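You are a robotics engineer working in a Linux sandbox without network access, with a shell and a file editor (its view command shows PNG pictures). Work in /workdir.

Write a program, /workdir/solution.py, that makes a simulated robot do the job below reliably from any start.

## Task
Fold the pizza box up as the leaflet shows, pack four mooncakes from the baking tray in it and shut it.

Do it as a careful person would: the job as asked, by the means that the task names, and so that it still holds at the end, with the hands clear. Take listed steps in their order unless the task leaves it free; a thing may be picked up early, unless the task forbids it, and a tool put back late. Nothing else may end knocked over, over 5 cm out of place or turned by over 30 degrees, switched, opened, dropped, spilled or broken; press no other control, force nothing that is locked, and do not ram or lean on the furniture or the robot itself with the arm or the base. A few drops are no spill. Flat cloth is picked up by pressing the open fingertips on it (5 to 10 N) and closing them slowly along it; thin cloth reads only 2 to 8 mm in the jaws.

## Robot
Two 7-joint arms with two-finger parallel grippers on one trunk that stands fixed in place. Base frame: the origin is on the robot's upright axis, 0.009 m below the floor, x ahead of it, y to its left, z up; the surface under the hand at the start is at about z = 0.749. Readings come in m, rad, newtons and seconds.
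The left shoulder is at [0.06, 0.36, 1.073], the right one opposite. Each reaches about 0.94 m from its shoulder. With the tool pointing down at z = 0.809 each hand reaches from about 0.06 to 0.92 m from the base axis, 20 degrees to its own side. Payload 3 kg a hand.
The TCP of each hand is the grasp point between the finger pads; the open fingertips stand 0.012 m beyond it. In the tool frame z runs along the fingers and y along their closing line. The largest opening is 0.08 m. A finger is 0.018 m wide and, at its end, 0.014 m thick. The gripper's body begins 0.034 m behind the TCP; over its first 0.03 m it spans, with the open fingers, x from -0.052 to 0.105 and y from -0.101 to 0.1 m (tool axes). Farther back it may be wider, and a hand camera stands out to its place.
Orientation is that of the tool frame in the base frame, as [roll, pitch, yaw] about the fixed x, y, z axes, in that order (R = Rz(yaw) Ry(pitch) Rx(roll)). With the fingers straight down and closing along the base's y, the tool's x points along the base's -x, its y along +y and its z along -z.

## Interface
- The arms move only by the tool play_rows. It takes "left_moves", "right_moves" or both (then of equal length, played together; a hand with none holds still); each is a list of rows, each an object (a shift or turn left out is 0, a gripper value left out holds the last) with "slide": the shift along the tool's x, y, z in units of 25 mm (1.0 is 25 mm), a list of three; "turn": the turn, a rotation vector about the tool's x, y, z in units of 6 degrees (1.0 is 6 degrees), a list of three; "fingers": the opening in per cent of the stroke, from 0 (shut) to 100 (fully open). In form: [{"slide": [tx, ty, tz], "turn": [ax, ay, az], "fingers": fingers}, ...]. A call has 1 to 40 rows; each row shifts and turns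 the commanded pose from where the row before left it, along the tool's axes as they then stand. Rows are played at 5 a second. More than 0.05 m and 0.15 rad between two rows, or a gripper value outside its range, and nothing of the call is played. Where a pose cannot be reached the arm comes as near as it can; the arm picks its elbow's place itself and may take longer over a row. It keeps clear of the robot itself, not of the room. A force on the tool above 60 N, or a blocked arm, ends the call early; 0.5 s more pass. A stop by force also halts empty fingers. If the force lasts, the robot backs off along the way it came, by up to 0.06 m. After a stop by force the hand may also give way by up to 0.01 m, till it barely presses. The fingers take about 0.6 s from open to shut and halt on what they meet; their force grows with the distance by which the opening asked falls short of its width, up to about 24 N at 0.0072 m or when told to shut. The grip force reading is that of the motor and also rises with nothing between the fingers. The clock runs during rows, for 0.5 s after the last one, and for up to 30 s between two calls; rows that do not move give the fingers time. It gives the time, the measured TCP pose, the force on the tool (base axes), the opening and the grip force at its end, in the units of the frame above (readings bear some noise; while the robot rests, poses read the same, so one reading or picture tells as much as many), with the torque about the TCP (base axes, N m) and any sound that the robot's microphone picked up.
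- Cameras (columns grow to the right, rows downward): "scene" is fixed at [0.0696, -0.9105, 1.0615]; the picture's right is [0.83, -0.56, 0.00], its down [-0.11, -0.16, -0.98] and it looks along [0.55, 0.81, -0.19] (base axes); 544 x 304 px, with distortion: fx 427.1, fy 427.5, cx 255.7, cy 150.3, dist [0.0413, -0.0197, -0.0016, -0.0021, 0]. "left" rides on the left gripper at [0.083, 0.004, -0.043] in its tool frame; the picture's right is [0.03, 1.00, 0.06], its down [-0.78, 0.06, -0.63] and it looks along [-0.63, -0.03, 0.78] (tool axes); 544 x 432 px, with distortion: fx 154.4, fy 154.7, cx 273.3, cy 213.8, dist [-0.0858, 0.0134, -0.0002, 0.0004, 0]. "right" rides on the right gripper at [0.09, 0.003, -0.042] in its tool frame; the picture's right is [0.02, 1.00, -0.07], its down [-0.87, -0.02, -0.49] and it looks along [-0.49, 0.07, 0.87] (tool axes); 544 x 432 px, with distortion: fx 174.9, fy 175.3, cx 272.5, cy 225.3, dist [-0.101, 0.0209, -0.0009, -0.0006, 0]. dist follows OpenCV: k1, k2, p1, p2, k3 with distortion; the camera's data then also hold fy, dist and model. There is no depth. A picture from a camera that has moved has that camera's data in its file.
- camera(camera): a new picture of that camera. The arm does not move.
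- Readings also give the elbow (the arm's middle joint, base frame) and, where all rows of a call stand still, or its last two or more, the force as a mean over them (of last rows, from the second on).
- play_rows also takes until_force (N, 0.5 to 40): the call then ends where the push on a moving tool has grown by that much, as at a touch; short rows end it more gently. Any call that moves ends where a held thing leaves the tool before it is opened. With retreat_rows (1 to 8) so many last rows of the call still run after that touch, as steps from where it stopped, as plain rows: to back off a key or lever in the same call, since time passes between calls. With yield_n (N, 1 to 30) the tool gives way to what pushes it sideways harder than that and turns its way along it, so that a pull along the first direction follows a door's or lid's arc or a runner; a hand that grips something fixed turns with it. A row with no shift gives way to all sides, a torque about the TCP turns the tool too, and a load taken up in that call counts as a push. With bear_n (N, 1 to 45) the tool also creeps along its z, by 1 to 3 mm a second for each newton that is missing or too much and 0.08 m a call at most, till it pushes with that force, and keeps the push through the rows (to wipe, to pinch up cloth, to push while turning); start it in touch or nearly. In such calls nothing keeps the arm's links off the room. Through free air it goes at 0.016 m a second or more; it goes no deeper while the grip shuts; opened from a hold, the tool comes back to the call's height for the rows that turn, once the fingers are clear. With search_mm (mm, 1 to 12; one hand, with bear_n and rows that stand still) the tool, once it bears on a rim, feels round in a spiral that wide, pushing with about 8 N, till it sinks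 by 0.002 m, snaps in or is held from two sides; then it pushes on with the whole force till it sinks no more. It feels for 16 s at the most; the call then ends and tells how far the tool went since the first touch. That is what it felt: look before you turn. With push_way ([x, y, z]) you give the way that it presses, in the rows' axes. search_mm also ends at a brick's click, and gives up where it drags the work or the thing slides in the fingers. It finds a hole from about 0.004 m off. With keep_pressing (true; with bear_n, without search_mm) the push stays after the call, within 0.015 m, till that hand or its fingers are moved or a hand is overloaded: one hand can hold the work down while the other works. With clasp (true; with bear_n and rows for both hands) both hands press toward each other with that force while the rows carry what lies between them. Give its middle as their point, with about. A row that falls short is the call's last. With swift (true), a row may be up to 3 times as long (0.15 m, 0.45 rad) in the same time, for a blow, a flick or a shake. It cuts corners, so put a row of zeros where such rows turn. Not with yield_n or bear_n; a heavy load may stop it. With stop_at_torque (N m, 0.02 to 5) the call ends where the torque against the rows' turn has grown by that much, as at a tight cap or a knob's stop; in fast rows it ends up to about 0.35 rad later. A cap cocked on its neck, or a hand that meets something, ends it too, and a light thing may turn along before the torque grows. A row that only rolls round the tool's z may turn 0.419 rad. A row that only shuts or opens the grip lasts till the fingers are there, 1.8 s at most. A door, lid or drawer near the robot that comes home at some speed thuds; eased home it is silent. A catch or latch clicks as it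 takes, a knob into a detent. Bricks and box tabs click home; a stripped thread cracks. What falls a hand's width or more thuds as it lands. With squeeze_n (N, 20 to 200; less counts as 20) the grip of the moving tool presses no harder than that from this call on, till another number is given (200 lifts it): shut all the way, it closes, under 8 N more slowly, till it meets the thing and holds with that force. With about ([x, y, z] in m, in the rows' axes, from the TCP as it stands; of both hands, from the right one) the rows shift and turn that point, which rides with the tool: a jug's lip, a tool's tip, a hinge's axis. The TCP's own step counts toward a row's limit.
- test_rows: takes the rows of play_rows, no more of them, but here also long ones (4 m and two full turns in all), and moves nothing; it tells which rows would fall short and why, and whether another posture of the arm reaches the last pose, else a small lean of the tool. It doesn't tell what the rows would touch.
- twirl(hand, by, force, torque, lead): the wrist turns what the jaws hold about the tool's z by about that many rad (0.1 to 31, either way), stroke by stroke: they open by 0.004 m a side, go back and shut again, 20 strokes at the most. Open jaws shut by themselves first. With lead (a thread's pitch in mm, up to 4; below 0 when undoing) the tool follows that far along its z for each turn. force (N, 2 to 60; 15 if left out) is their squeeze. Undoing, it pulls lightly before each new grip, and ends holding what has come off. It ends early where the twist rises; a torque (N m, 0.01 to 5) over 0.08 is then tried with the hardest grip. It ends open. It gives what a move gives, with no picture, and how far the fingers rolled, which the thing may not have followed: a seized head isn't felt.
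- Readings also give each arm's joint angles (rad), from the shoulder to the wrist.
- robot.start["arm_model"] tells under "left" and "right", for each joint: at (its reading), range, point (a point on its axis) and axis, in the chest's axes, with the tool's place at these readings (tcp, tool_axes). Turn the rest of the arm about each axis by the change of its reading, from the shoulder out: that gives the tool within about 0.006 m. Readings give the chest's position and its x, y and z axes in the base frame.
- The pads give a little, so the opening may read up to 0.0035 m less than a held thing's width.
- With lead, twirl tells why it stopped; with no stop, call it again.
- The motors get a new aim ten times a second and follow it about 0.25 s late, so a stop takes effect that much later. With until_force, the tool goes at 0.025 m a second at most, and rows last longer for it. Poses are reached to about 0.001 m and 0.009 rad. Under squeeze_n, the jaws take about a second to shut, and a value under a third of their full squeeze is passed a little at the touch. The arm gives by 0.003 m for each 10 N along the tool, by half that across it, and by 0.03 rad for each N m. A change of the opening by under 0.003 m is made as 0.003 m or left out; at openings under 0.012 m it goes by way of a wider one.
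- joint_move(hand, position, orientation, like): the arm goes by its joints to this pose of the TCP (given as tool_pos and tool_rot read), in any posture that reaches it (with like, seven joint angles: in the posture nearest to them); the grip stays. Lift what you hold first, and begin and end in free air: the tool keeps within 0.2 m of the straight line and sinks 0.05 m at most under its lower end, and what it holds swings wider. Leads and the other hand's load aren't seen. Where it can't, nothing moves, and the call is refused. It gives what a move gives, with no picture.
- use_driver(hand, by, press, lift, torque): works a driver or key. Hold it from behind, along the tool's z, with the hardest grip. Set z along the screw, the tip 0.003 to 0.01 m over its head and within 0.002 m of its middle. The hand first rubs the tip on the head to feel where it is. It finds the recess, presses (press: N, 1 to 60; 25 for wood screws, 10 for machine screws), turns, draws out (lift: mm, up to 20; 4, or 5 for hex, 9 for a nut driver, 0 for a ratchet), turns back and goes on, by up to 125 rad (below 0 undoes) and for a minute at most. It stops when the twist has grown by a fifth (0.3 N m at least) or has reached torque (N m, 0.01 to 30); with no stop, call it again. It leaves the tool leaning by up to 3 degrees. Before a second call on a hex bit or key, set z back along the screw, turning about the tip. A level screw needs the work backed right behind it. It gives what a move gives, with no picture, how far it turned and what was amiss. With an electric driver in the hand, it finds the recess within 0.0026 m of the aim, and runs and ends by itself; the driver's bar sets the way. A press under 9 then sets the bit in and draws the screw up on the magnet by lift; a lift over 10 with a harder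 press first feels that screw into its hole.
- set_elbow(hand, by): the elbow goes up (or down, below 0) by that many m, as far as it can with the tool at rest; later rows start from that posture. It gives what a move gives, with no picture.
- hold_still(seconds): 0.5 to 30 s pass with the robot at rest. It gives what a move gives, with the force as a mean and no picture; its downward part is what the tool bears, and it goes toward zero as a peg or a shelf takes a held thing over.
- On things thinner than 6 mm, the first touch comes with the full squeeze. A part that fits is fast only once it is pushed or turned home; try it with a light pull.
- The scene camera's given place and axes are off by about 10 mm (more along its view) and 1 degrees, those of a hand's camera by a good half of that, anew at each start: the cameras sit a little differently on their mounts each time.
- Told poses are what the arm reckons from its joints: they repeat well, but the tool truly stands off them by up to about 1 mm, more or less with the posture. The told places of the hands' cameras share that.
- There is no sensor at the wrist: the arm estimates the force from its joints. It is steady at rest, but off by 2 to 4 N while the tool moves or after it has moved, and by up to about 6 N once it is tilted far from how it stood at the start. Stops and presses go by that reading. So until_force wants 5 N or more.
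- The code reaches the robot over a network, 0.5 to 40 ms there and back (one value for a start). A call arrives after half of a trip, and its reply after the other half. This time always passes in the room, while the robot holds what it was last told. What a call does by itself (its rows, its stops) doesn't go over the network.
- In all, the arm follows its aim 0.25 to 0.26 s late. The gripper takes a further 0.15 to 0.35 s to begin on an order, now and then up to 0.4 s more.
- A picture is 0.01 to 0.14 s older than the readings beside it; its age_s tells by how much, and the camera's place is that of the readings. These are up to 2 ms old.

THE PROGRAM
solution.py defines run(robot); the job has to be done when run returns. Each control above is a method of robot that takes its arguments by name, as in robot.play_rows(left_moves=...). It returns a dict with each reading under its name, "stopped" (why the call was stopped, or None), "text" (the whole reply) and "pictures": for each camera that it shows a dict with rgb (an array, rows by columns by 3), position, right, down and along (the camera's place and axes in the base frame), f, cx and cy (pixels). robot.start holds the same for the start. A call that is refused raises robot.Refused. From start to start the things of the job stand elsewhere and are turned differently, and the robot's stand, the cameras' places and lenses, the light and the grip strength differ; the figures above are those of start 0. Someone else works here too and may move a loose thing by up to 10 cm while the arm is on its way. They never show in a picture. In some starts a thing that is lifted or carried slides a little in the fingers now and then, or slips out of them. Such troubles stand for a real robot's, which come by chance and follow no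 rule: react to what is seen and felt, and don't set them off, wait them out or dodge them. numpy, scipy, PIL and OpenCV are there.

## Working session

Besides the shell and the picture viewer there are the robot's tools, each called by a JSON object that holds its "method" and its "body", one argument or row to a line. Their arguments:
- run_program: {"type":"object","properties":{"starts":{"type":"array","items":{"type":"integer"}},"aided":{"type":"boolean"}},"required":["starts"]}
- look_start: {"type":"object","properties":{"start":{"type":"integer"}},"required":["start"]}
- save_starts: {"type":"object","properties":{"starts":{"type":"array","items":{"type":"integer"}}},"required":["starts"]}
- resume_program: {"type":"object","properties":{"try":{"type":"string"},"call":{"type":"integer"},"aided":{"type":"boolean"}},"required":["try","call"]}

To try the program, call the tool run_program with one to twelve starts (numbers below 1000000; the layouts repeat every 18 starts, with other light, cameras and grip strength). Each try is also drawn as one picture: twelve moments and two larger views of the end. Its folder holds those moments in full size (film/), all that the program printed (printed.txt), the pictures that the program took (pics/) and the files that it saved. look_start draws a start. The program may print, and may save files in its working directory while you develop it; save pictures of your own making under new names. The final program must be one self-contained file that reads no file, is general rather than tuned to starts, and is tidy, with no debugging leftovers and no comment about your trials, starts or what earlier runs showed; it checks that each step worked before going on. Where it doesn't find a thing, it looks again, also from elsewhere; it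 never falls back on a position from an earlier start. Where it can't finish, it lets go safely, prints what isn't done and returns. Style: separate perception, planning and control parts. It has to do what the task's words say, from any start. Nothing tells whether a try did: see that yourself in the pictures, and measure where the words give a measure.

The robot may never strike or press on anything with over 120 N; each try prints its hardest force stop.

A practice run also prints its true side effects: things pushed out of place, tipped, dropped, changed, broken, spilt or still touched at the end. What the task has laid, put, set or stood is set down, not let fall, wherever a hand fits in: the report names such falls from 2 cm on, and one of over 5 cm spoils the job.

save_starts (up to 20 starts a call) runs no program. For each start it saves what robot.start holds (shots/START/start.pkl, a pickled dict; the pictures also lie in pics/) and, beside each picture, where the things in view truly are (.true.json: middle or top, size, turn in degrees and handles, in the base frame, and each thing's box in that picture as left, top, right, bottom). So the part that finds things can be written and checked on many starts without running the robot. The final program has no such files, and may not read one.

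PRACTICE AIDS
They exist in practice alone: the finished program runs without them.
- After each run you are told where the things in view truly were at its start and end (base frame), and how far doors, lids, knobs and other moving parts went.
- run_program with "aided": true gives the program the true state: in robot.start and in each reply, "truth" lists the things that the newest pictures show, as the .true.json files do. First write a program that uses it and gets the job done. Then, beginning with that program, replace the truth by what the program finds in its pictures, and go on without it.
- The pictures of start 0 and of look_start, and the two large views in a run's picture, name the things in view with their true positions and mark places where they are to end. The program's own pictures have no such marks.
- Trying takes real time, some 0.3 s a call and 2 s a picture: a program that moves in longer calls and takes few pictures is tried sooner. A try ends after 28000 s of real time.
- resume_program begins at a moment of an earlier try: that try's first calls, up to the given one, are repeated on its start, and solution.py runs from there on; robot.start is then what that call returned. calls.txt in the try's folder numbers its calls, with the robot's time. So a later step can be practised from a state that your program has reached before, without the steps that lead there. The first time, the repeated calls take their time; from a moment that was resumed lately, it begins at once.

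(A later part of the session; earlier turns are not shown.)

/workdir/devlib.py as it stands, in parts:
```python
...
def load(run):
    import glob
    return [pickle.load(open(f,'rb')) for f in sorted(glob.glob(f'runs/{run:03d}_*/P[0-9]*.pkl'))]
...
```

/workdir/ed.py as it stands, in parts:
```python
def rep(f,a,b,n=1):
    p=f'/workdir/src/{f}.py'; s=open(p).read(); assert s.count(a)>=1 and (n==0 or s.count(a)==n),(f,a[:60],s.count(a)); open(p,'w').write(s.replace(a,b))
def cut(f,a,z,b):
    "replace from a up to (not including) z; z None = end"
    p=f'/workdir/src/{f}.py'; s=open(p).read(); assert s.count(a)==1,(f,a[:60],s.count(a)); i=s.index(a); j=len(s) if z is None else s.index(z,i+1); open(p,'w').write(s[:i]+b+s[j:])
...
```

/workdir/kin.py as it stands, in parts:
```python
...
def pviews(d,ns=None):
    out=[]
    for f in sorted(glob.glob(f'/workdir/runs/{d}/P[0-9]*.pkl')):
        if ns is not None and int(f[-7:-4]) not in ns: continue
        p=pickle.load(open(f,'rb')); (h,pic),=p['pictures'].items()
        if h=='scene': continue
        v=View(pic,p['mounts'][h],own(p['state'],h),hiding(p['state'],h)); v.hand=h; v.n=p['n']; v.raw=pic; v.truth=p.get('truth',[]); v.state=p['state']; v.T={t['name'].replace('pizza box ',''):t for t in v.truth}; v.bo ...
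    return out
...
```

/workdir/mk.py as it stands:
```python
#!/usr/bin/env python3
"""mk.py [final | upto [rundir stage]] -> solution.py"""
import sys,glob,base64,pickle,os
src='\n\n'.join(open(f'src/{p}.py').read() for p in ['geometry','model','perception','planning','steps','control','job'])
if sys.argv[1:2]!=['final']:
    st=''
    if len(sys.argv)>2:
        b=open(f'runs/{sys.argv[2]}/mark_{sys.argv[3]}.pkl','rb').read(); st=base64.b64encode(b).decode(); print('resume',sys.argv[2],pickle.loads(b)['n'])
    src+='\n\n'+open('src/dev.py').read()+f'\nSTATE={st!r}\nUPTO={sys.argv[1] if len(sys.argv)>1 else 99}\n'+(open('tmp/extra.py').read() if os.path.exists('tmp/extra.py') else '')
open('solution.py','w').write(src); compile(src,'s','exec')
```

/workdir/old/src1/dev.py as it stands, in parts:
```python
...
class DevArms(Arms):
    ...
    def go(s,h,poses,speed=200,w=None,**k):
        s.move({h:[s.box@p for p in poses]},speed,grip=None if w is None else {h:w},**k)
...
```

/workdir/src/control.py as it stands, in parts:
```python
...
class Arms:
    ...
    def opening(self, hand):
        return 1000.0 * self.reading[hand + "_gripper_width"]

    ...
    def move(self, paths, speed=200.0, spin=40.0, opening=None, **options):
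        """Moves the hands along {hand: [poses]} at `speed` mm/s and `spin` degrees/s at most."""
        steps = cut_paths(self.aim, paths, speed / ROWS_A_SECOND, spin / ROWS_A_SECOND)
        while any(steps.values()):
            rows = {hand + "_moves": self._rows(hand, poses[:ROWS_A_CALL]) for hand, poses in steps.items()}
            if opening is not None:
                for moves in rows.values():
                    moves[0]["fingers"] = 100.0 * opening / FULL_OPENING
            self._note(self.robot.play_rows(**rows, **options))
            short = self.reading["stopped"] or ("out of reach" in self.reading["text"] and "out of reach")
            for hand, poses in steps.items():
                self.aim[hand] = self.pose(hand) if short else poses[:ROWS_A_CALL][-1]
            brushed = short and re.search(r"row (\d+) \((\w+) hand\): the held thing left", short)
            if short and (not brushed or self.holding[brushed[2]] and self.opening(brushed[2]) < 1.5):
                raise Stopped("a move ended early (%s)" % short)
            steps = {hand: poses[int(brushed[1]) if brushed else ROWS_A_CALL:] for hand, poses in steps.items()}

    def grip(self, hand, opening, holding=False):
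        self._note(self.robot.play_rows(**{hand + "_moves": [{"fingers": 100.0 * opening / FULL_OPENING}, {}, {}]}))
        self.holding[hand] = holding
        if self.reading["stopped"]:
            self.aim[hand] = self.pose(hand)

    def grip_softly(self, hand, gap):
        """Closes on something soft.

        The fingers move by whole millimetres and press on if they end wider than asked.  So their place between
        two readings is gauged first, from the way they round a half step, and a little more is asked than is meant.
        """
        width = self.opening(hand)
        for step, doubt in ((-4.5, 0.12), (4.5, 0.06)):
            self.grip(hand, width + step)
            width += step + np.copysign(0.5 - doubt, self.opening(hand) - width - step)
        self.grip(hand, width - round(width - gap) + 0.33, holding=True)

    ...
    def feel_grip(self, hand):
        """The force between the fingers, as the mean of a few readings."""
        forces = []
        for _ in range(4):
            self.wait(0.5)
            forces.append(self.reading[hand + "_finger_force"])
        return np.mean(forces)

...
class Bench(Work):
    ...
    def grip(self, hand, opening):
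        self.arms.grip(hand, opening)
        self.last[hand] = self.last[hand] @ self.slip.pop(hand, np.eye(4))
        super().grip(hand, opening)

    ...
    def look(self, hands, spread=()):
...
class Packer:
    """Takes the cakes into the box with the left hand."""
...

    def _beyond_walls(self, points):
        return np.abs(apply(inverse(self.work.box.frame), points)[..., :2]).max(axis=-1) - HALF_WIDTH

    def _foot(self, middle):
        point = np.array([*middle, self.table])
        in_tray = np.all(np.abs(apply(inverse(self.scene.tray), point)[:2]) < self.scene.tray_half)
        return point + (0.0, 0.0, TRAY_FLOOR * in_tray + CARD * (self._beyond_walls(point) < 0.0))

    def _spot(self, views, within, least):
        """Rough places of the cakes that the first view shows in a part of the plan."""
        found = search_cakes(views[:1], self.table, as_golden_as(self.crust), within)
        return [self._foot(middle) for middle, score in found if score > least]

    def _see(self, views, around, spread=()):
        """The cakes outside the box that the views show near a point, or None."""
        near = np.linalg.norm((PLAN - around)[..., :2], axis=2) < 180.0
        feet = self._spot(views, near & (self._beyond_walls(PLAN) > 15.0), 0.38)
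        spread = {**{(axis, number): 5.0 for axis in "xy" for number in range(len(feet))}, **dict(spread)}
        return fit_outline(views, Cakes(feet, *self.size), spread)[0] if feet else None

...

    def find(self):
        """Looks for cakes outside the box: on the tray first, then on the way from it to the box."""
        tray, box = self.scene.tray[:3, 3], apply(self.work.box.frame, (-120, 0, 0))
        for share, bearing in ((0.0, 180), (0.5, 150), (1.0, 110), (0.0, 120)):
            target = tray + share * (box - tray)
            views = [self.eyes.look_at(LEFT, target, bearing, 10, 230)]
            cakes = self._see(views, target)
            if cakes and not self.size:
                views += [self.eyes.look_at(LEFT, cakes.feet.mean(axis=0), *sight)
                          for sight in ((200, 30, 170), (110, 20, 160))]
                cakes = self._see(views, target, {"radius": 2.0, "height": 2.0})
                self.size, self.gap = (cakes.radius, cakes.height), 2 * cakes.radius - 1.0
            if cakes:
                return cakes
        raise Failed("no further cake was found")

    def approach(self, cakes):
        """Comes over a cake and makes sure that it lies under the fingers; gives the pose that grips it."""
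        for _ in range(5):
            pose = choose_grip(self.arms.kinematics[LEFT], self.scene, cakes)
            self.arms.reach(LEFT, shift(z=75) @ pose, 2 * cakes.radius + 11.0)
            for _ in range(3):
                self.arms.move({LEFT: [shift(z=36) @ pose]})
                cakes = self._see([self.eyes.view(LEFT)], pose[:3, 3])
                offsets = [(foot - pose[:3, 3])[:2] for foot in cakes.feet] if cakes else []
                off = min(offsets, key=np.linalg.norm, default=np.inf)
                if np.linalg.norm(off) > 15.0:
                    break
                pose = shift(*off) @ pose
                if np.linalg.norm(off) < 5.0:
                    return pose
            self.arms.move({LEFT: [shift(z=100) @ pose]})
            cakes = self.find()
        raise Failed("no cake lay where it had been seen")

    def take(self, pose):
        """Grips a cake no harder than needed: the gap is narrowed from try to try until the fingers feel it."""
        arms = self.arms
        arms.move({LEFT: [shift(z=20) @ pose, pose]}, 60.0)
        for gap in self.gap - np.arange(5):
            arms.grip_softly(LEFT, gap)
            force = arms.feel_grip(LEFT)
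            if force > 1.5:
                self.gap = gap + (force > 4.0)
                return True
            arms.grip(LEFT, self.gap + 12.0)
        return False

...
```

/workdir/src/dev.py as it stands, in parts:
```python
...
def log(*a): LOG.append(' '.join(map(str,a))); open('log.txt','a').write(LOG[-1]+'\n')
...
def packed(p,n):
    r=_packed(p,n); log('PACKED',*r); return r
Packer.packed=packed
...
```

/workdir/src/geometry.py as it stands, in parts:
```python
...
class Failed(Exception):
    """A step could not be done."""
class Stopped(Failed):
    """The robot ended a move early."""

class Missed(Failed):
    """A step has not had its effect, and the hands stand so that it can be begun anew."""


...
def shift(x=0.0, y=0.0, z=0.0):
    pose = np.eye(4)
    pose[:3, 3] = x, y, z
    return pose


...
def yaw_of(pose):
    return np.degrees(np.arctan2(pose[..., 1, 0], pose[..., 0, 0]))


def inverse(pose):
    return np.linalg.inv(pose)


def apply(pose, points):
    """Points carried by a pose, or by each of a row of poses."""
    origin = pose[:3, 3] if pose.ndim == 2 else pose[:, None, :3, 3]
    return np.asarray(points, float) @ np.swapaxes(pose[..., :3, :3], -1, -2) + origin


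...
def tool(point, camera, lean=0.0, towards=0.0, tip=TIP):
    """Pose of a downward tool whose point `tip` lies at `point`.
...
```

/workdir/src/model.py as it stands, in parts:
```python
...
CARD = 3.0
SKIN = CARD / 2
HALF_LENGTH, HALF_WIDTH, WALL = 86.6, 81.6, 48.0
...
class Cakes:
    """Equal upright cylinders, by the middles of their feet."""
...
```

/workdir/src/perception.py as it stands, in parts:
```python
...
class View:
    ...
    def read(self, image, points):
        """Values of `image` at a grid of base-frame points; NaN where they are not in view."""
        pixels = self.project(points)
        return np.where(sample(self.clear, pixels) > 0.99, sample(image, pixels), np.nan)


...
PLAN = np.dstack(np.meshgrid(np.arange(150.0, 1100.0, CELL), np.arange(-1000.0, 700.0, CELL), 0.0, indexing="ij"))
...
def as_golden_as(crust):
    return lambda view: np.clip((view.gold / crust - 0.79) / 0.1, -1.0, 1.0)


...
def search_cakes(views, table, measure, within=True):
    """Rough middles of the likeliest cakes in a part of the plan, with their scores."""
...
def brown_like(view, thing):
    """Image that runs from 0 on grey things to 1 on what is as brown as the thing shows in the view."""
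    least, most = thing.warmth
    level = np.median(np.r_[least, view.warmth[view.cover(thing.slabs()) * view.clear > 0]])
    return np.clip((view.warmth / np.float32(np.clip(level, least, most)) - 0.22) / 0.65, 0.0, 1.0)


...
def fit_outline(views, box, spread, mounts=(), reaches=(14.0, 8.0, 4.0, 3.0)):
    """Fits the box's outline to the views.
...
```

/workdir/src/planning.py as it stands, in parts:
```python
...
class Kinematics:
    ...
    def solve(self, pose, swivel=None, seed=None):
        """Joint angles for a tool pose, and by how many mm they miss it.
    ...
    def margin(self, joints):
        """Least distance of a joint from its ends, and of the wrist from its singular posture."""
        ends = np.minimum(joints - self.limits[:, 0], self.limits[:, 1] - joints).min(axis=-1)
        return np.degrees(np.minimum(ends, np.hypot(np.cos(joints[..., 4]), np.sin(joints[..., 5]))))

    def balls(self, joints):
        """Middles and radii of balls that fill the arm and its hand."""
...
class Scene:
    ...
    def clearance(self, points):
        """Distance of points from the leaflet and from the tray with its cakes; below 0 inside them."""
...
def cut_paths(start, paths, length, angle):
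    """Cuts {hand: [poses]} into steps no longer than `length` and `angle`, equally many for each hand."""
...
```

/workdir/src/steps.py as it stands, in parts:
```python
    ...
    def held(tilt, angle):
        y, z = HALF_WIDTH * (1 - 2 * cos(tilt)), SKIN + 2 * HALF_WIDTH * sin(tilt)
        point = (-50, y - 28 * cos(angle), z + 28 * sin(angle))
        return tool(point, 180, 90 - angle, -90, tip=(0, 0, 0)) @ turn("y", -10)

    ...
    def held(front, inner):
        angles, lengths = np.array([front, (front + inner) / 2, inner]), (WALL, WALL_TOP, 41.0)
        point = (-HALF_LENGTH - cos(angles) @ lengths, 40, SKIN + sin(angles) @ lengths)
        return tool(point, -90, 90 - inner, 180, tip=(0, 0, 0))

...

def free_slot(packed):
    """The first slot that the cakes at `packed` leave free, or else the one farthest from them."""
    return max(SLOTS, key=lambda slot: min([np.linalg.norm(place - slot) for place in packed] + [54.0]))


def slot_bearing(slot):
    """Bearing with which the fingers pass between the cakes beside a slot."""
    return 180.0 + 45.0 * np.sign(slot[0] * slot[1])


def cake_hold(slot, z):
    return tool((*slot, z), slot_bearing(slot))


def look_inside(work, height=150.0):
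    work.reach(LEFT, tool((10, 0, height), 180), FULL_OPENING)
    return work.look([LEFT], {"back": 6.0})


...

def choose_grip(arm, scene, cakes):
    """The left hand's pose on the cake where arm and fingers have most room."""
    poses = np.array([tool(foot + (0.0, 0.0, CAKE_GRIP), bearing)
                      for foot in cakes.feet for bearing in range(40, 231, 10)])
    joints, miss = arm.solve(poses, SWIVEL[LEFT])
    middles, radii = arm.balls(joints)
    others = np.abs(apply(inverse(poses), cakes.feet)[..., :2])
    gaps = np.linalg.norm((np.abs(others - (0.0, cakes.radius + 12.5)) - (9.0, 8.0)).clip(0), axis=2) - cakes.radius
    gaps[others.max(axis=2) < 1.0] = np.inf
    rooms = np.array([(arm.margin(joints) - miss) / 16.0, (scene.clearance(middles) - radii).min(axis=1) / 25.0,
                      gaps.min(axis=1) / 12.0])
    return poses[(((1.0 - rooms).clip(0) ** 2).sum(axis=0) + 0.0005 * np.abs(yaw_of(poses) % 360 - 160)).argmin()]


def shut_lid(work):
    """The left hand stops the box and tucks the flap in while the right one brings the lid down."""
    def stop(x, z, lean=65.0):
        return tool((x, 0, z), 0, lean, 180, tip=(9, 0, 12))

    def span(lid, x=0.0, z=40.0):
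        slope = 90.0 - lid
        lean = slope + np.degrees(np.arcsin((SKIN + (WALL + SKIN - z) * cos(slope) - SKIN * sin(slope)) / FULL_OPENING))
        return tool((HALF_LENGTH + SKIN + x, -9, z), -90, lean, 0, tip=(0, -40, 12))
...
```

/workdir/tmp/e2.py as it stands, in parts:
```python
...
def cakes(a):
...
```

```bash
cd /workdir && grep -B3 -A4 "^427 l -140,30,49" runs/10[368]_*/log.txt | sed 's/[A-Z]*~-\?[0-9]* \?//g' | cut -c1-210; grep -h "held thing" runs/10[368]_*/log.txt | sed 's/#.*stopped/ stopped/' | cut -c1-120 | head -8; sed -n 228,246p src/steps.py;  sed -n 105,122p src/planning.py
```

```text
runs/106_start211/log.txt-420 l -323,206,13 e -0.2,-0.1,-0.3 F -0,-0,-1 w58 #0,-1,1 y-0 t0 LW95 RW96 FL52
runs/106_start211/log.txt-421 l -323,206,13 e -0.2,-0.1,-0.3 F -0,-0,-1 w45.7/2.0 #0,-1,1 y-0 t0 LW95 RW96 FL52
runs/106_start211/log.txt-426 l -322,206,50 e 0.2,-0.3,0.4 F -1,-0,-4 w45.7/1.9 #0,-1,1 y-0 t0 LW95 RW96 FL52
runs/106_start211/log.txt:427 l -140,30,49 e 0.0,0.0,0.0 F -2,-0,-3 w45 #0,-1,1 y-0 t0 LBE88 FL52 stopped in row 12 (left hand): the held thing left the tool; the commanded pose is now the measured one
runs/106_start211/log.txt-429 LOOK 0.98 #-1,-0,1 y-0 BW=40(?)
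runs/106_start211/log.txt-430 l -31,30,71 e -0.7,0.2,0.6 F -1,-0,-2 w45 #-1,-0,1 y-0 t0 LBE88 RBE88 BW40 
runs/106_start211/log.txt-435 l -31,30,70 e -0.9,-0.1,0.4 F -1,-0,-2 w54 #-1,-0,1 y-0 t0 LBE88 RBE88 BW40 
runs/106_start211/log.txt-436 l -31,30,88 e -0.8,-0.4,0.3 F -1,-0,-1 w54 #-1,-0,1 y-0 t0 LBE88 RBE88 BW40 
300 l -494,13,13 e 0.0,0.0,0.0 F -0,-1,1 w49.2/0.8  stopped in row 3 (left hand): the held thing left the tool; the comm
308 l -494,13,13 e 0.0,0.0,0.0 F -0,-0,1 w48.5/1.7  stopped in row 3 (left hand): the held thing left the tool; the comm
338 l -470,73,13 e 0.0,0.0,0.0 F 0,0,2 w47.8/2.0  stopped in row 3 (left hand): the held thing left the tool; the comman
164 l -84,10,13 e 0.0,0.0,0.0 F -1,1,0 w9.3/39.5  stopped in row 3 (left hand): the held thing left the tool; the comman
312 l -264,336,14 e 0.0,0.0,0.0 F 1,1,1 w49.3/1.4  stopped in row 3 (left hand): the held thing left the tool; the comma
340 l -228,268,13 e 0.0,0.0,0.0 F 1,1,-0 w49.3/1.3  stopped in row 3 (left hand): the held thing left the tool; the comm
406 l -331,205,13 e 0.0,0.0,0.0 F -1,-0,1 w49.0/2.2  stopped in row 3 (left hand): the held thing left the tool; the com
322 l -341,195,14 e 0.0,0.0,0.0 F -1,1,2 w49.5/1.3  stopped in row 3 (left hand): the held thing left the tool; the comm
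    def astride(x, z, lean=0.0):
        return tool((x, 10, z), -90, lean, 180)

    def flatten():
        work.pinch(LEFT, "front wall", (7.0, 26.0))
        for _ in range(3):
            if work.opening[LEFT] > 12.5:
                rocking = [astride(-82, 14 + 0.3 * max(lean, 0), lean) for lean in (0, 5, 9, 0, -4, 0)]
                work.go(LEFT, rocking, 20, spin=8.0)
                work.pinch(LEFT, "front wall", (7.0, 26.0))

    def press_home():
        work.guide(LEFT, 9.0)
        work.go(LEFT, [astride(-83.5, -12)], 15)
        work.wait(1.0)
        clicked = work.clicks() >= 2
        work.grip(LEFT, 15.0)
        work.go(LEFT, [astride(-83.5, -10)], 15)
        work.grip(LEFT, 0.0)
        middles, radii = zip(*arm)
        return (np.concatenate([np.stack(middles, axis=-2), apply(pose, HAND[:, :3])], axis=-2),
                np.r_[radii, HAND[:, 3]])


def gripper_shapes(pose, opening, holding=False):
    """Convex parts of a gripper: its fingers, its body and what it holds."""
    parts = [[(x, side * (opening / 2 + y), z) for z, half, thick in ((14, 11, 16), (-5, 12, 17), (-34, 14, 32))
              for x in (-half, half) for y in (-2, thick)] for side in (1, -1)]
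    parts += [[(x, y + dy, z) for x in (-32, 32) for dy in (0, 51) for z in (-33, -60)] for y in range(-102, 102, 51)]
    if holding:
        parts.append([(x * opening / 2, y * opening / 2, z) for x in (-1, 1) for y in (-1, 1) for z in (-5, 25)])
    return [apply(pose, part) for part in parts]


def looking(mount, target, bearing, slant, distance):
    """Tool pose that shows `target` to the camera at `mount`, from `bearing` and `slant` off the vertical."""
    sight = mount[:3, 2] - 0.15 * mount[:3, 1]
```

```bash
cd /workdir && cat > tmp/slips.py <<'E'
import glob,re
n=0
for f in sorted(glob.glob('runs/*/log.txt')):
    t=open(f).read()
    m=re.search(r'== \d+ pack the cakes.*?(?=\n== |\Z)',t,re.S)
    if not m: continue
    n+=1; L=m[0].split('\n')
    for i,l in enumerate(L):
        g=re.match(r'(\d+) l (-?\d+),(-?\d+),(-?\d+) .* (w[\d./]+) .*row (\d+).*held thing',l)
        if g and int(g[4])>20:
            p=[x for x in L[:i] if re.match(r'\d+ l ',x)][-1].split()
            print(f[5:-8],g[1],'from',p[2],[x for x in p if x[0]=='w'][0],'at',g[2],g[3],g[4],g[5],'row',g[6])
print(n)
E
python3 tmp/slips.py; for d in runs/104_* runs/109_*; do echo -n "${d:5}:$(grep -c hold_still $d/calls.txt)/$(grep -c camera $d/calls.txt) "; done
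```

```text
101_start65 333 from -432,112,13 w47.3/3.1 at -432 112 49 w47 row 3
106_start211 427 from -322,206,50 w45.7/1.9 at -140 30 49 w45 row 12
75
104_start200:55/63 104_start201:51/63 104_start202:51/63 104_start203:55/65 104_start204:51/65 104_start205:55/63 104_start206:65/65 104_start207:69/63 104_start208:58/64 104_start209:64/65 109_start300:75/74 109_start301:55/63 109_start302:51/65 109_start303:59/63 109_start304:55/63 109_start305:59/64 109_start306:51/67 109_start307:55/64 109_start308:61/63 109_start309:59/64 109_start310:55/63 109_start311:50/58 
```

```bash
cd /workdir && sed -n '/== 12 /,/== 13 /p' runs/103_start74/log.txt | sed 's/[A-Z]*~-\?[0-9]* \?//g; s/#.* t0//; s/ e .* F [^ ]* w/ w/; s/\(LBE\|RBE\|BW\|LW\|RW\|FL\)[0-9]* \?//g' | grep -v "w80\|POSTURE\|LOOK\|w5[5-9]\|w6" | sed -n '12,40p' | cut -c1-110; ls runs/109_start300/pics | grep png | sed 's/.png//; s/_left/l/; s/_right/r/' | tr '\n' ' '; echo; ls runs/109_start301/pics | grep png | sed 's/.png//; s/_left/l/; s/_right/r/' | tr '\n' ' '
```

```text
320 l 29,30,69 w48.9/3.8  
325 l 30,31,13 w48.7/3.5  
PACKED [24.7 28.6]
333 CAKES 0.73 D49.9 h16.7 [0.05, 0.05, 0.021] 4 scores 0.78 0.73 0.70 0.22 0.21 err 2.2 2.3 1.8
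336 CAKES 0.45 D49.9 h16.7 [0.05, 0.05, 0.021] 4 scores 0.61 0.49 0.32 0.27 0.22 err 8.0 26.5
339 CAKES 0.81 D49.9 h16.7 [0.05, 0.05, 0.021] 4 scores 0.81 0.74 0.72 0.21 0.20 err 1.8 2.3 2.2
342 CAKES 0.67 D49.9 h16.7 [0.05, 0.05, 0.021] 4 scores 0.61 0.60 0.28 0.25 0.25 err 2.1 1.4
346 l -290,297,13 w49  
354 l -290,297,13 w48.7/2.0  
359 l -290,297,49 w48.7/1.9  
360 l -140,-30,47 w48  
363 l 30,-30,69 w48  
PACKED [24.7 28.3]
374 CAKES 0.83 D49.9 h16.7 [0.05, 0.05, 0.021] 4 scores 0.80 0.73 0.73 0.21 0.20 err 1.5 2.0 1.3
377 CAKES 0.68 D49.9 h16.7 [0.05, 0.05, 0.021] 4 scores 0.75 0.61 0.28 0.27 0.26 err 2.3 1.2
381 l -275,266,14 w48.9/2.4  
386 l -275,266,49 w48.9/2.0  
387 l -140,-30,47 w48.9/1.9  
390 l 29,-30,69 w48.9/2.7  
395 l 30,-30,12 w48.9/2.1  
PACKED [ 29.8 -29.8] [25.8 32.2]
402 CAKES 0.81 D49.9 h16.7 [0.05, 0.05, 0.021] 4 scores 0.80 0.73 0.21 0.20 0.19 err 1.6 2.1
406 CAKES 0.71 D49.9 h16.7 [0.05, 0.05, 0.021] 4 scores 0.61 0.58 0.27 0.22 0.16 err 1.2 0.1
410 l -397,240,13 w48.9/2.5  
415 l -397,239,49 w48.9/2.6  
416 l -139,30,46 w48.9/2.6  
419 l -30,30,69 w48.9/2.3  
424 l -30,31,12 w48.9/2.4  
PACKED [ 29.2 -29.6] [-32.1  31.5] [29.1 31.6]
000l 000r 000_scene 001l 002r 023r 026r 031r 035r 038r 043r 048l 051l 056l 060l 063l 067l 072l 073r 089l 090r 095l 096r 121r 138l 145l 152l 173l 175l 215r 223r 225r 234r 251r 254r 264r 266r 276r 278r 285r 288r 296r 298r 306r 323r 328l 333l 336l 339l 343l 354l 366l 369l 372l 385l 395l 398l 402l 424l 433l 435l 439l 444l 465l 476l 480l 483l 494l 504l 506l 510l 514l 526l 537l 544l 545r 564l 
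000l 000r 000_scene 001l 002r 023r 027r 032r 035r 039r 044r 048l 052l 057l 061l 064l 068l 074l 075r 091l 092r 097l 098r 123r 140l 147l 154l 175l 215r 224r 226r 235r 251r 254r 263r 265r 276r 278r 286r 289r 297r 299r 307r 324r 330l 334l 337l 341l 345l 366l 377l 381l 385l 399l 409l 413l 416l 429l 439l 443l 446l 458l 469l 477l 478r 497l 
```

```bash
cd /workdir && cat > tmp/t.py <<'E'
import sys,cv2,numpy as np
d=sys.argv[1]; names=sys.argv[2:]
ims=[]
for n in names:
    im=cv2.imread(f'runs/{d}/pics/{n}_left.png' if n.isdigit() else n); im=cv2.resize(im,(326,259),interpolation=cv2.INTER_AREA)
    cv2.putText(im,n[-30:],(4,14),0,0.45,(0,255,255),1); ims.append(im)
while len(ims)%4: ims.append(ims[0]*0)
cv2.imwrite('tmp/a.png',np.vstack([np.hstack(ims[i:i+4]) for i in range(0,len(ims),4)]))
E
python3 tmp/t.py 109_start300 354 366 385 395 398 424 433 435 465 476 526 537
```

```text
(no output)
```

View /workdir/tmp/a.png

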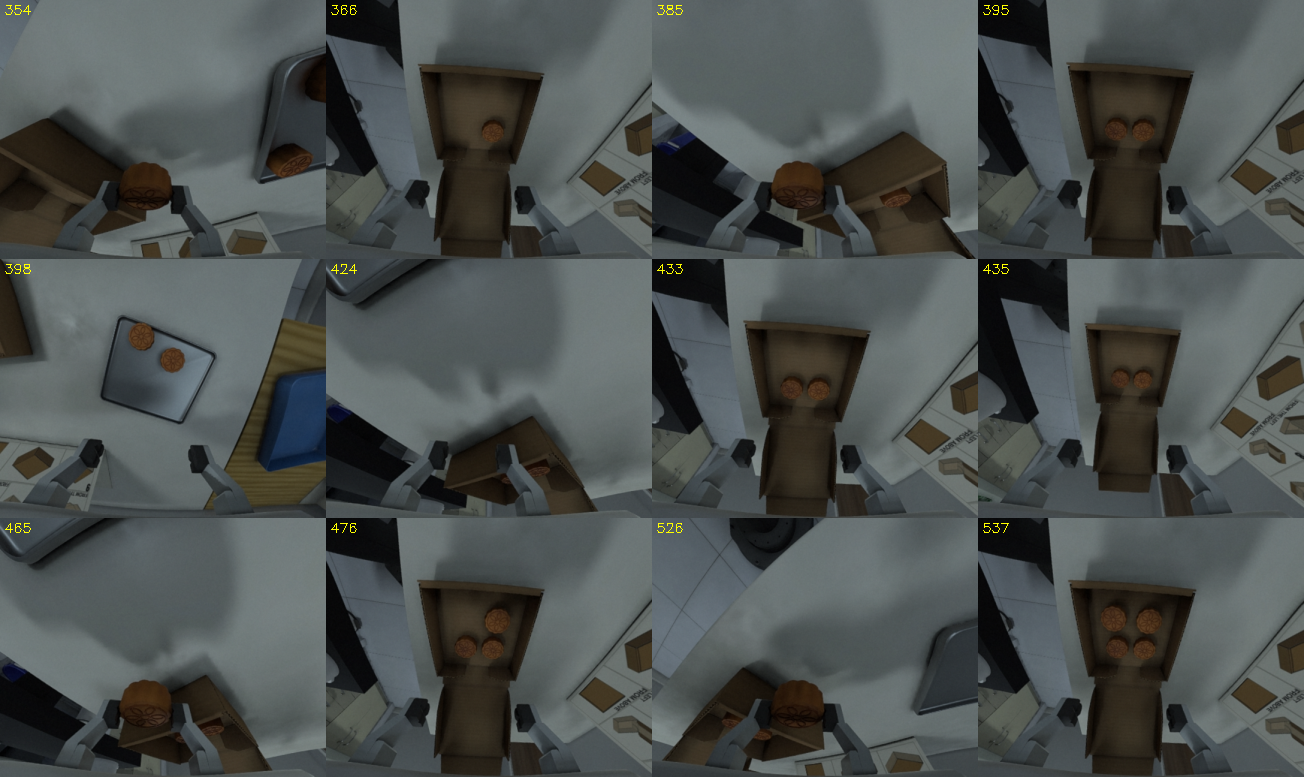

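```bash
cd /workdir && cat q; sed -n '/^def pviews/,/^def fview/p' kin.py; sed -n '/^def fit_outline/,/^def /p' src/perception.py | head -50; grep -n "warmth\|gold" src/perception.py
```

```text
#!/bin/bash
cd /workdir && PYTHONPATH=$PYTHONPATH:/workdir python3 "$@"
def pviews(d,ns=None):
    out=[]
    for f in sorted(glob.glob(f'/workdir/runs/{d}/P[0-9]*.pkl')):
        if ns is not None and int(f[-7:-4]) not in ns: continue
        p=pickle.load(open(f,'rb')); (h,pic),=p['pictures'].items()
        if h=='scene': continue
        v=View(pic,p['mounts'][h],own(p['state'],h),hiding(p['state'],h)); v.hand=h; v.n=p['n']; v.raw=pic; v.truth=p.get('truth',[]); v.state=p['state']; v.T={t['name'].replace('pizza box ',''):t for t in v.truth}; v.box=p['box'] and Box(*p['box']); out.append(v)
    return out
def draw(v,model,im=None):
    im=vis(v) if im is None else im
    for x,y in silhouette(v,model)[2]: cv2.circle(im,(int(round(x)),int(round(y))),0,(0,255,0),1)
    return im
def mark(d,i):
    st=pickle.load(open(f'/workdir/runs/{d}/mark_{i}.pkl','rb')); W=Work(Box(*st['box']),st['work']['last'],st['work']['opening']); return st,Scene(*st['scene']),W
def own(st,h): return gripper_shapes(rpose(st,h),1000*st[h+'_gripper_width'])
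def fview(d,name,opening=80.0):
def fit_outline(views, box, spread, mounts=(), reaches=(14.0, 8.0, 4.0, 3.0)):
    """Fits the box's outline to the views.

    `spread` tells what may change (see Box.changed) and by about how much; the camera corrections
    in `mounts` are adjusted too.  Gives the box and the share of its outline that was found.
    """
    scale = np.r_[list(spread.values()), np.tile((5.0, 5.0, 5.0, 0.7, 0.7, 0.7), len(mounts))]
    values = np.concatenate([np.zeros(len(spread)), *mounts]) / scale

    def settle(values):
        for mount, correction in zip(mounts, (values * scale)[len(spread):].reshape(-1, 6)):
            mount[:] = correction
        return box.changed(dict(zip(spread, values * scale)))

    def misses(values):
        trial = settle(values)
        return np.concatenate([[0.0]] + [((view.project(trial.carry(panels, points)) - seen) * normals).sum(axis=1)
                                         for view, panels, points, seen, normals in matches])

    browns = [brown_like(view, box) for view in views]
    for reach in reaches:
        matches, expected = [], 1
        for view, brown in zip(views, browns):
            panels, points, pixels, normals = silhouette(view, settle(values))
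            if len(panels):
                offsets = trace_edge(view, brown, pixels, normals, reach)
                ok = np.isfinite(offsets)
                seen = pixels + offsets[:, None] * normals
                matches.append((view, panels[ok], points[ok], seen[ok], normals[ok]))
                expected += len(panels)
        for tolerance in (reach / 2.0, reach / 3.0, reach / 4.0):
            miss = misses(values)
            slopes = np.transpose([(misses(values + step) - miss) / 0.01 for step in 0.01 * np.eye(len(values))])
            weighted = slopes.T * 0.25 / (1.0 + (miss / tolerance) ** 2)
            values = values - np.linalg.solve(weighted @ slopes + np.eye(len(values)), weighted @ miss + values)
    return settle(values), np.sum(np.abs(misses(values)) < 1.5) / expected


def cover_scores(views, box, changes):
60:        self.warmth = np.log((red + 0.03) / (blue + 0.03))
61:        self.gold = np.log((red + 0.1) / ((green + blue) / 2 + 0.1))
99:    return lambda view: np.clip((view.warmth - level) / 0.1, -1.0, 1.0)
102:def as_golden_as(crust):
103:    return lambda view: np.clip((view.gold / crust - 0.79) / 0.1, -1.0, 1.0)
142:    brown = from_above(views, table + CARD, warmer_than(Box.warmth[0]))
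149:    for up, warmth, drawings in LEAFLET_ROWS:
154:        pairs.append((from_above(views, table + up * cos(LEAFLET_LEAN), warmer_than(warmth)),
183:    middles, scores = map(np.array, zip(*search_cakes(views, table, warmer_than(Cakes.warmth[0]))))
189:    """How golden the cakes at `middles` look."""
191:    return max(0.3, np.nanmedian(view.read(cv2.blur(view.gold, (7, 7)), tops)))
208:    least, most = thing.warmth
209:    level = np.median(np.r_[least, view.warmth[view.cover(thing.slabs()) * view.clear > 0]])
210:    return np.clip((view.warmth / np.float32(np.clip(level, least, most)) - 0.22) / 0.65, 0.0, 1.0)
```

```bash
cd /workdir && ./mk.py && head -8 kin.py | cut -c1-200; sed -n 205,212p src/perception.py; cat > tmp/q.py <<'E'
from kin import *
import kin
G=fit_outline.__globals__; orig=G['brown_like']
res={k:[] for k in ('rough','A','B','C')}
for d in sorted(glob.glob('runs/10[368]_*')):
    d=d[5:]; st=pickle.load(open(f'runs/{d}/mark_12.pkl','rb')); crust=st['crust']; table=st['table']
    L=open(f'runs/{d}/log.txt').read().split('\n')
    ns=[int(L[i-1].split()[0]) for i,l in enumerate(L) if l.startswith('PACKED [')]
    D,h=[re.search(r'D([\d.]+) h([\d.]+)',l).groups() for l in L if 'CAKES' in l and ' D' in l][1]
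    for v in pviews(d,ns):
        T=np.array([t['centre'] for t in v.truth if t['name']=='mooncake'])*1000
        inside=np.abs(apply(inverse(v.box.frame),PLAN)[...,:2]).max(axis=-1)-HALF_WIDTH<-12
        feet=[np.r_[m,table+3] for m,s in search_cakes([v],table,as_golden_as(crust),inside) if s>0.3]
        if not feet: continue
        err=lambda F:[np.linalg.norm((T-f)[:,:2],axis=1).min() for f in F]
        res['rough']+=err(feet); sp={(a,n):5.0 for a in 'xy' for n in range(len(feet))}
        for k,f in (('A',orig),('B',lambda v,t:np.clip((v.gold/np.float32(crust)-0.6)/0.3,0,1)),('C',lambda v,t:np.clip((v.gold/np.float32(crust)-0.69)/0.2,0,1))):
            G['brown_like']=f
            res[k]+=err(fit_outline([v],Cakes(feet,float(D)/2,float(h)),sp)[0].feet)
for k,r in res.items(): print(k,len(r),np.percentile(r,[50,90,97,100]))
E
./q -W ignore tmp/q.py
```

```text
import pickle
exec(open('/workdir/src/geometry.py').read())
import os
if os.path.exists('/workdir/src/model.py'): exec(open('/workdir/src/model.py').read())
exec(open('/workdir/src/planning.py').read())
np.set_printoptions(precision=2,suppress=True,linewidth=200)
_s=pickle.load(open('/workdir/shots/0/start.pkl','rb'))
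K={h:Kinematics(_s,h) for h in HANDS}

def brown_like(view, thing):
    """Image that runs from 0 on grey things to 1 on what is as brown as the thing shows in the view."""
    least, most = thing.warmth
    level = np.median(np.r_[least, view.warmth[view.cover(thing.slabs()) * view.clear > 0]])
    return np.clip((view.warmth / np.float32(np.clip(level, least, most)) - 0.22) / 0.65, 0.0, 1.0)


rough 155 [ 3.61  6.27  8.54 11.4 ]
A 155 [ 1.12  2.91  5.84 11.4 ]
B 155 [1.07 2.2  2.81 4.14]
C 155 [1.08 2.38 3.16 4.85]
```

```bash
cd /workdir && sed -n '/^class Box/,/^TRAY_HALF/p' src/model.py | sed -n '1,200p' | grep -n "def \|^class\|^[A-Z]"; cat ed.py; cat > tmp/e.py <<'E'
from ed import *
rep('geometry','''class Missed(Failed):''','''class Lost(Failed):
    """The fingers no longer feel what they held."""


class Missed(Failed):''')
cut('control','''        steps = cut_paths(self.aim, paths, speed / ROWS_A_SECOND''','''            rows = {hand + "_moves"''','''        while any(paths.values()):
            steps = cut_paths(self.aim, paths, speed / ROWS_A_SECOND, spin / ROWS_A_SECOND)
''')
E
grep -n "\.move(\|\.play(" src/*.py | grep -v dev.py | cut -c1-150; sed -n '/^class Work/,/def guide/p' src/planning.py | grep -n "def go" -A14
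```

```text
1:class Box:
8:    def __init__(self, frame, angles=()):
12:    def changed(self, change):
18:    def poses(self):
26:    def carry(self, panels, points):
31:    def slabs(self):
40:LEAFLET_HALF, LEAFLET_LEAN, LEAFLET_HEIGHT = 210.0, 30.0, 265.0
42:LEAFLET_ROWS = ((57.0, 0.2, ((150, 43), (24, 54), (-126, 36))),
45:TRAY_HALF, TRAY_FLOOR = (84.0, 93.0), 4.0
def rep(f,a,b,n=1):
    p=f'/workdir/src/{f}.py'; s=open(p).read(); assert s.count(a)>=1 and (n==0 or s.count(a)==n),(f,a[:60],s.count(a)); open(p,'w').write(s.replace(a,b))
def cut(f,a,z,b):
    "replace from a up to (not including) z; z None = end"
    p=f'/workdir/src/{f}.py'; s=open(p).read(); assert s.count(a)==1,(f,a[:60],s.count(a)); i=s.index(a); j=len(s) if z is None else s.index(z,i+1); open(p,'w').write(s[:i]+b+s[j:])
def add(f,b):
    open(f'/workdir/src/{f}.py','a').write(b)
src/control.py:100:        self.move({hand: [blend(start, pose @ turn("z", -roll), share) @ turn("z", share * roll)
src/control.py:118:            self.move({hand: [pose]})
src/control.py:123:            self.move({hand: [shift(z=-depth) @ self.aim[hand]]}, 9.0, until_force=7.0)
src/control.py:125:            self.move({hand: [shift(z=-2.5) @ self.aim[hand]]}, 15.0)
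src/control.py:175:        self.arms.move({hand: [self._in_base(hand, pose) for pose in path] for hand, path in paths.items()},
src/control.py:177:        super().play(paths, speed, spin, opening)
src/control.py:185:        self.arms.move(paths, 60.0, 15.0)
src/control.py:325:                self.arms.move({LEFT: [shift(z=36) @ pose]})
src/control.py:334:            self.arms.move({LEFT: [shift(z=100) @ pose]})
src/control.py:341:        arms.move({LEFT: [shift(z=20) @ pose, pose]}, 60.0)
src/control.py:356:        arms.move({LEFT: [shift(z=36) @ arms.aim[LEFT]]}, 80.0)
src/control.py:366:        arms.move({LEFT: [shift(z=self.table + 100.0 - arms.aim[LEFT][2, 3]) @ arms.aim[LEFT]]}, 100.0)
src/job.py:68:        arms.move({RIGHT: [shift(z=100) @ arms.aim[RIGHT]]})
src/job.py:141:                arms.move({hand: [shift(z=40) @ arms.aim[hand] @ shift(z=-60)]}, 60.0)
src/planning.py:165:        self.play({hand: poses}, speed, **options)
src/planning.py:168:        self.play({LEFT: left, RIGHT: right}, speed)
src/planning.py:175:        Work.play(self, {hand: [pose]}, 0.0, opening=opening)
src/planning.py:258:        super().play(paths, speed, opening=opening)
16:    def go(self, hand, poses, speed=200.0, **options):
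17-        self.play({hand: poses}, speed, **options)
18-
19-    def together(self, left, right, speed):
20-        self.play({LEFT: left, RIGHT: right}, speed)
21-
22-    def by(self, hand, step, speed=200.0):
23-        self.go(hand, [shift(*step) @ self.last[hand]], speed)
24-
25-    def reach(self, hand, pose, opening=None, swivel=None):
26-        """Goes through free air, rolling the wrist and swinging the elbow as needed."""
27-        Work.play(self, {hand: [pose]}, 0.0, opening=opening)
28-
29-    def carry(self, route):
30-        """Takes the box, with both hands as they stand to it, through a row of frames."""
```

```bash
cd /workdir && cat > tmp/e.py <<'E'
from ed import *
rep('geometry','''class Missed(Failed):''','''class Lost(Failed):
    """The fingers do not feel what they should hold."""


class Missed(Failed):''')
cut('control','''        steps = cut_paths(self.aim, paths, speed / ROWS_A_SECOND''','''            rows = {hand + "_moves"''','''        while any(paths.values()):
            steps = cut_paths(self.aim, paths, speed / ROWS_A_SECOND, spin / ROWS_A_SECOND)
''')
cut('control','''            brushed = short and''','''    def grip(self, hand, opening, holding''','''            parted = short and re.search(r"row (\\d+) \\((\\w+) hand\\): the held thing left", short)
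            if parted:
                self.check_hold(parted[2])
            elif short:
                raise Stopped("a move ended early (%s)" % short)
            paths = {hand: poses[int(parted[1]) - 1 if parted else ROWS_A_CALL:] for hand, poses in steps.items()}

''')
rep('control','''width - round(width - gap) + 0.33, holding=True)''','''width - round(width - gap) + 0.33)''')
rep('control','''    def reach(self, hand, pose, opening=None, swivel=None):
        """Goes straight''','''    def check_hold(self, hand):
        """Makes sure that a hand which has taken something still feels it."""
        faint = self.reading[hand + "_finger_force"] < 1.0
        if self.holding[hand] and (self.opening(hand) < 1.5 or faint and self.feel_grip(hand) < 0.5):
            self.holding[hand] = False
            raise Lost("the %s hand has lost its hold" % hand)

    def reach(self, hand, pose, opening=None, swivel=None):
        """Goes straight''')
rep('model','''    def slabs(self):
        """''','''    def beyond_walls(self, points):
        """How far points lie outside the line of the walls; below 0 inside it."""
        return np.abs(apply(inverse(self.frame), points)[..., :2]).max(axis=-1) - HALF_WIDTH

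    def slabs(self):
        """''') if '    def slabs(self):\n        """' in open('src/model.py').read() else print('NO DOC')
cut('control','''    def _beyond_walls(self''','''    def _foot(self''','')
rep('control','self._beyond_walls(','self.work.box.beyond_walls(',0)
cut('control','''    def _see(self, views''','''    def find(self):''','''    def _measure(self, views, feet, spread=(), shade=None):
        spread = {**{(axis, number): 5.0 for axis in "xy" for number in range(len(feet))}, **dict(spread)}
        return fit_outline(views, Cakes(feet, *self.size), spread, shade=shade)[0] if feet else None

    def _see(self, views, around, spread=()):
        """The cakes outside the box that the views show near a point, or None."""
        near = np.linalg.norm((PLAN - around)[..., :2], axis=2) < 180.0
        return self._measure(views, self._spot(views, near & (self.work.box.beyond_walls(PLAN) > 15.0), 0.38), spread)

    def packed(self, expected):
        """Feet of the cakes that lie in the box; if some are missing, it looks again from farther up."""
        for height in (150.0, 200.0):
            views = look_inside(self.work, height)
            feet = self._spot(views, self.work.box.beyond_walls(PLAN) < -12.0, 0.3)
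            if len(feet) >= expected:
                break
        return feet and list(self._measure(views, feet, shade=as_golden_as(self.crust)).feet)

''')
rep('control','''            pose = choose_grip(self.arms.kinematics[LEFT], self.scene, cakes)
''','''            pose, _ = choose_grip(self.arms.kinematics[LEFT], self.scene, self.work.box, cakes, cakes.feet)
''')
cut('control','''                self.gap = gap + (force > 4.0)''',None,'''                self.gap, arms.holding[LEFT] = gap + (force > 4.0), True
                return
            arms.grip(LEFT, self.gap + 12.0)
        raise Lost("the fingers do not feel the cake")

    def rise(self, height):
        """Lifts the fingertips straight to a height over the table."""
        aim = self.arms.aim[LEFT]
        self.arms.move({LEFT: [shift(z=self.table + height - apply(aim, TIP)[2]) @ aim]}, 90.0)

    def put(self, slot):
        """Carries the cake low over the table, lifts it over the wall and sets it down in a slot."""
        work, arms = self.work, self.arms
        if work.box.beyond_walls(arms.aim[LEFT][:3, 3]) > 55.0:
            self.rise(49.0)
            work.reach(LEFT, shift(-140.0 - slot[0]) @ cake_hold(slot, 48.0))
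            arms.check_hold(LEFT)
            work.look([LEFT], {"back": 3.0})
            work.go(LEFT, [shift(x) @ cake_hold(slot, 70.0) for x in (-140.0 - slot[0], 0.0)], 150)
        else:
            self.rise(70.0)
            work.reach(LEFT, cake_hold(slot, 70.0))
        arms.check_hold(LEFT)
        work.go(LEFT, [cake_hold(slot, CARD + CAKE_GRIP)], 60)
        arms.check_hold(LEFT)

    def transfer(self, pose, slot):
        """Takes the cake at a pose into a slot, and tells whether it has stayed in the fingers all the way."""
        with contextlib.suppress(Lost):
            self.take(pose)
            self.put(slot)
        arrived = self.arms.holding[LEFT]
        self.arms.grip(LEFT, self.gap + 9.0)
        self.rise(88.0)
        return arrived

    def reseat(self, before, slot):
        """Takes a cake that has slipped into the box again, if the fingers have room, and sets it down in its slot."""
        feet = self.packed(len(before) + 1)
        if len(feet) > len(before):
            cakes, stray = Cakes(feet, *self.size), max(feet, key=lambda foot: distance_from(foot, before))
            pose, room = choose_grip(self.arms.kinematics[LEFT], self.scene, self.work.box, cakes, [stray])
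            if room > 0.0:
                self.arms.reach(LEFT, shift(z=75) @ pose, 2 * cakes.radius + 11.0)
                self.transfer(pose, slot)

    def pack(self):
        packed = self.packed(0)
        for _ in range(2 * len(SLOTS)):
            slot = free_slot(self.work.box, packed)
            if not self.transfer(self.approach(self.find()), slot):
                self.reseat(packed, slot)
            packed = self.packed(len(packed) + 1)
            if len(packed) >= len(SLOTS):
                return
        raise Failed("not all cakes have come into the box")
''')
cut('steps','def free_slot(packed):','def slot_bearing','''def distance_from(point, others):
    return min([np.linalg.norm((point - other)[:2]) for other in others], default=np.inf)


def free_slot(box, packed):
    """The first slot that the cakes with their feet at `packed` leave free, or else the one with most room."""
    rooms = [min(distance_from(apply(box.frame, (*slot, 0.0)), packed), 54.0) for slot in SLOTS]
    if max(rooms) < 42.0:
        raise Failed("no slot of the box is free")
    return SLOTS[np.argmax(rooms)]


''')
cut('steps','def choose_grip(','def shut_lid','''def choose_grip(arm, scene, box, cakes, feet):
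    """The left hand's pose on one of the cakes at `feet`, and the room that its open fingers have there.

    Room for arm and fingers counts most; then the cake nearest to the box, as it need not be carried over others.
    """
    from_front = yaw_of(box.frame) + np.arange(130, 231, 10)
    poses = np.array([tool(foot + (0.0, 0.0, CAKE_GRIP), bearing) for foot in feet
                      for bearing in (range(40, 231, 10) if box.beyond_walls(foot) > 55.0 else from_front)])
    joints, miss = arm.solve(poses, SWIVEL[LEFT])
    middles, radii = arm.balls(joints)
    finger, half = np.array([0.0, cakes.radius + 12.5, 0.0]), np.array([9.0, 8.0, 0.0])
    others = np.abs(apply(inverse(poses), cakes.feet)) * (1.0, 1.0, 0.0)
    gaps = np.linalg.norm((np.abs(others - finger) - half).clip(0), axis=2) - cakes.radius
    gaps[others.max(axis=2) < 1.0] = np.inf
    beyond = box.beyond_walls(poses[:, :3, 3])
    corners = apply(poses, (finger + half) * [(x, y, 0) for x in (-1, 1) for y in (-1, 1)])
    room = np.c_[gaps, np.sign(beyond)[:, None] * box.beyond_walls(corners) - SKIN].min(axis=1)
    rooms = np.array([(arm.margin(joints) - miss) / 16.0, (scene.clearance(middles) - radii).min(axis=1) / 25.0,
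                      room / 12.0])
    best = (((1.0 - rooms).clip(0) ** 2).sum(axis=0) + 0.0005 * np.abs(yaw_of(poses) % 360 - 160)
            + 0.001 * beyond).argmin()
    return poses[best], room[best]


''')
rep('perception','''def fit_outline(views, box, spread, mounts=(), reaches=(14.0, 8.0, 4.0, 3.0)):''','''def fit_outline(views, box, spread, mounts=(), reaches=(14.0, 8.0, 4.0, 3.0), shade=None):''')
rep('perception','''    in `mounts` are adjusted too.  Gives the box and the share of its outline that was found.''','''    in `mounts` are adjusted too.  `shade` is a measure for things that lie on a brown ground.
    Gives the box and the share of its outline that was found.''')
rep('perception','''    browns = [brown_like(view, box) for view in views]
    for reach''','''    browns = [(shade(view) + 1.0) / 2.0 if shade else brown_like(view, box) for view in views]
    for reach''')
rep('dev',"log('PACKED',*r)","log('PACKED',*[apply(inverse(p.work.box.frame),f)[:2] for f in r])")
E
./q tmp/e.py; sed -n '/^class Box/,/^LEAFLET_HALF/p' src/model.py | tail -22; grep -n "reaches=" src/*.py
```

```text
NO DOC
        """Where each panel of the flat blank is carried to, in the base frame."""
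        poses = {}
        for name, (parent, _, _, _) in PANELS.items():
            there, back = CREASES[name]
            poses[name] = poses.get(parent, self.frame) @ there @ turn("y", -self.angles[name]) @ back
        return poses

    def carry(self, panels, points):
        """Base-frame places of points of the flat blank that lie on the numbered panels."""
        poses = np.array(list(self.poses().values()))[panels]
        return np.einsum("nij,nj->ni", poses[:, :3, :3], points) + poses[:, :3, 3]

    def slabs(self):
        return [apply(pose, np.r_[outline_of(name, 0.0), outline_of(name, CARD)])
                for name, pose in self.poses().items()]


# ---------------------------------------------------------------------------
# The other things on the table
# ---------------------------------------------------------------------------

LEAFLET_HALF, LEAFLET_LEAN, LEAFLET_HEIGHT = 210.0, 30.0, 265.0
src/perception.py:245:def fit_outline(views, box, spread, mounts=(), reaches=(14.0, 8.0, 4.0, 3.0), shade=None):
```

```bash
cd /workdir && cat > tmp/e.py <<'E'
from ed import *
rep('model','''                for name, pose in self.poses().items()]
''','''                for name, pose in self.poses().items()]

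    def beyond_walls(self, points):
        """How far points lie outside the line of the walls; below 0 inside it."""
        return np.abs(apply(inverse(self.frame), points)[..., :2]).max(axis=-1) - HALF_WIDTH
''')
E
./q tmp/e.py; cat > tmp/extra.py <<'E'
SLIPS=[(0,70),None,(-45,70),None,(-122,70),(-48,70),None,None]
_put=Packer.put
def put(p,slot):
    s=SLIPS.pop(0) if SLIPS else None
    if not s: return _put(p,slot)
    w=p.work; p.rise(49.0); w.reach(LEFT,shift(-140.0-slot[0])@cake_hold(slot,48.0))
    w.go(LEFT,[shift(x-slot[0])@cake_hold(slot,s[1]) for x in (-140,s[0])],150)
    p.arms.grip(LEFT,p.gap+4,holding=True); log('SLIPPED',s); p.arms.check_hold(LEFT)
Packer.put=put
_cg=choose_grip
def choose_grip(a,s,b,c,f):
    r=_cg(a,s,b,c,f); log('GRIP',apply(inverse(b.frame),r[0][:3,3]),'yaw %.0f room %.1f'%(yaw_of(inverse(b.frame)@r[0]),r[1])); return r
E
./mk.py 99 108_start212 12
```

```text
resume 108_start212 279
```

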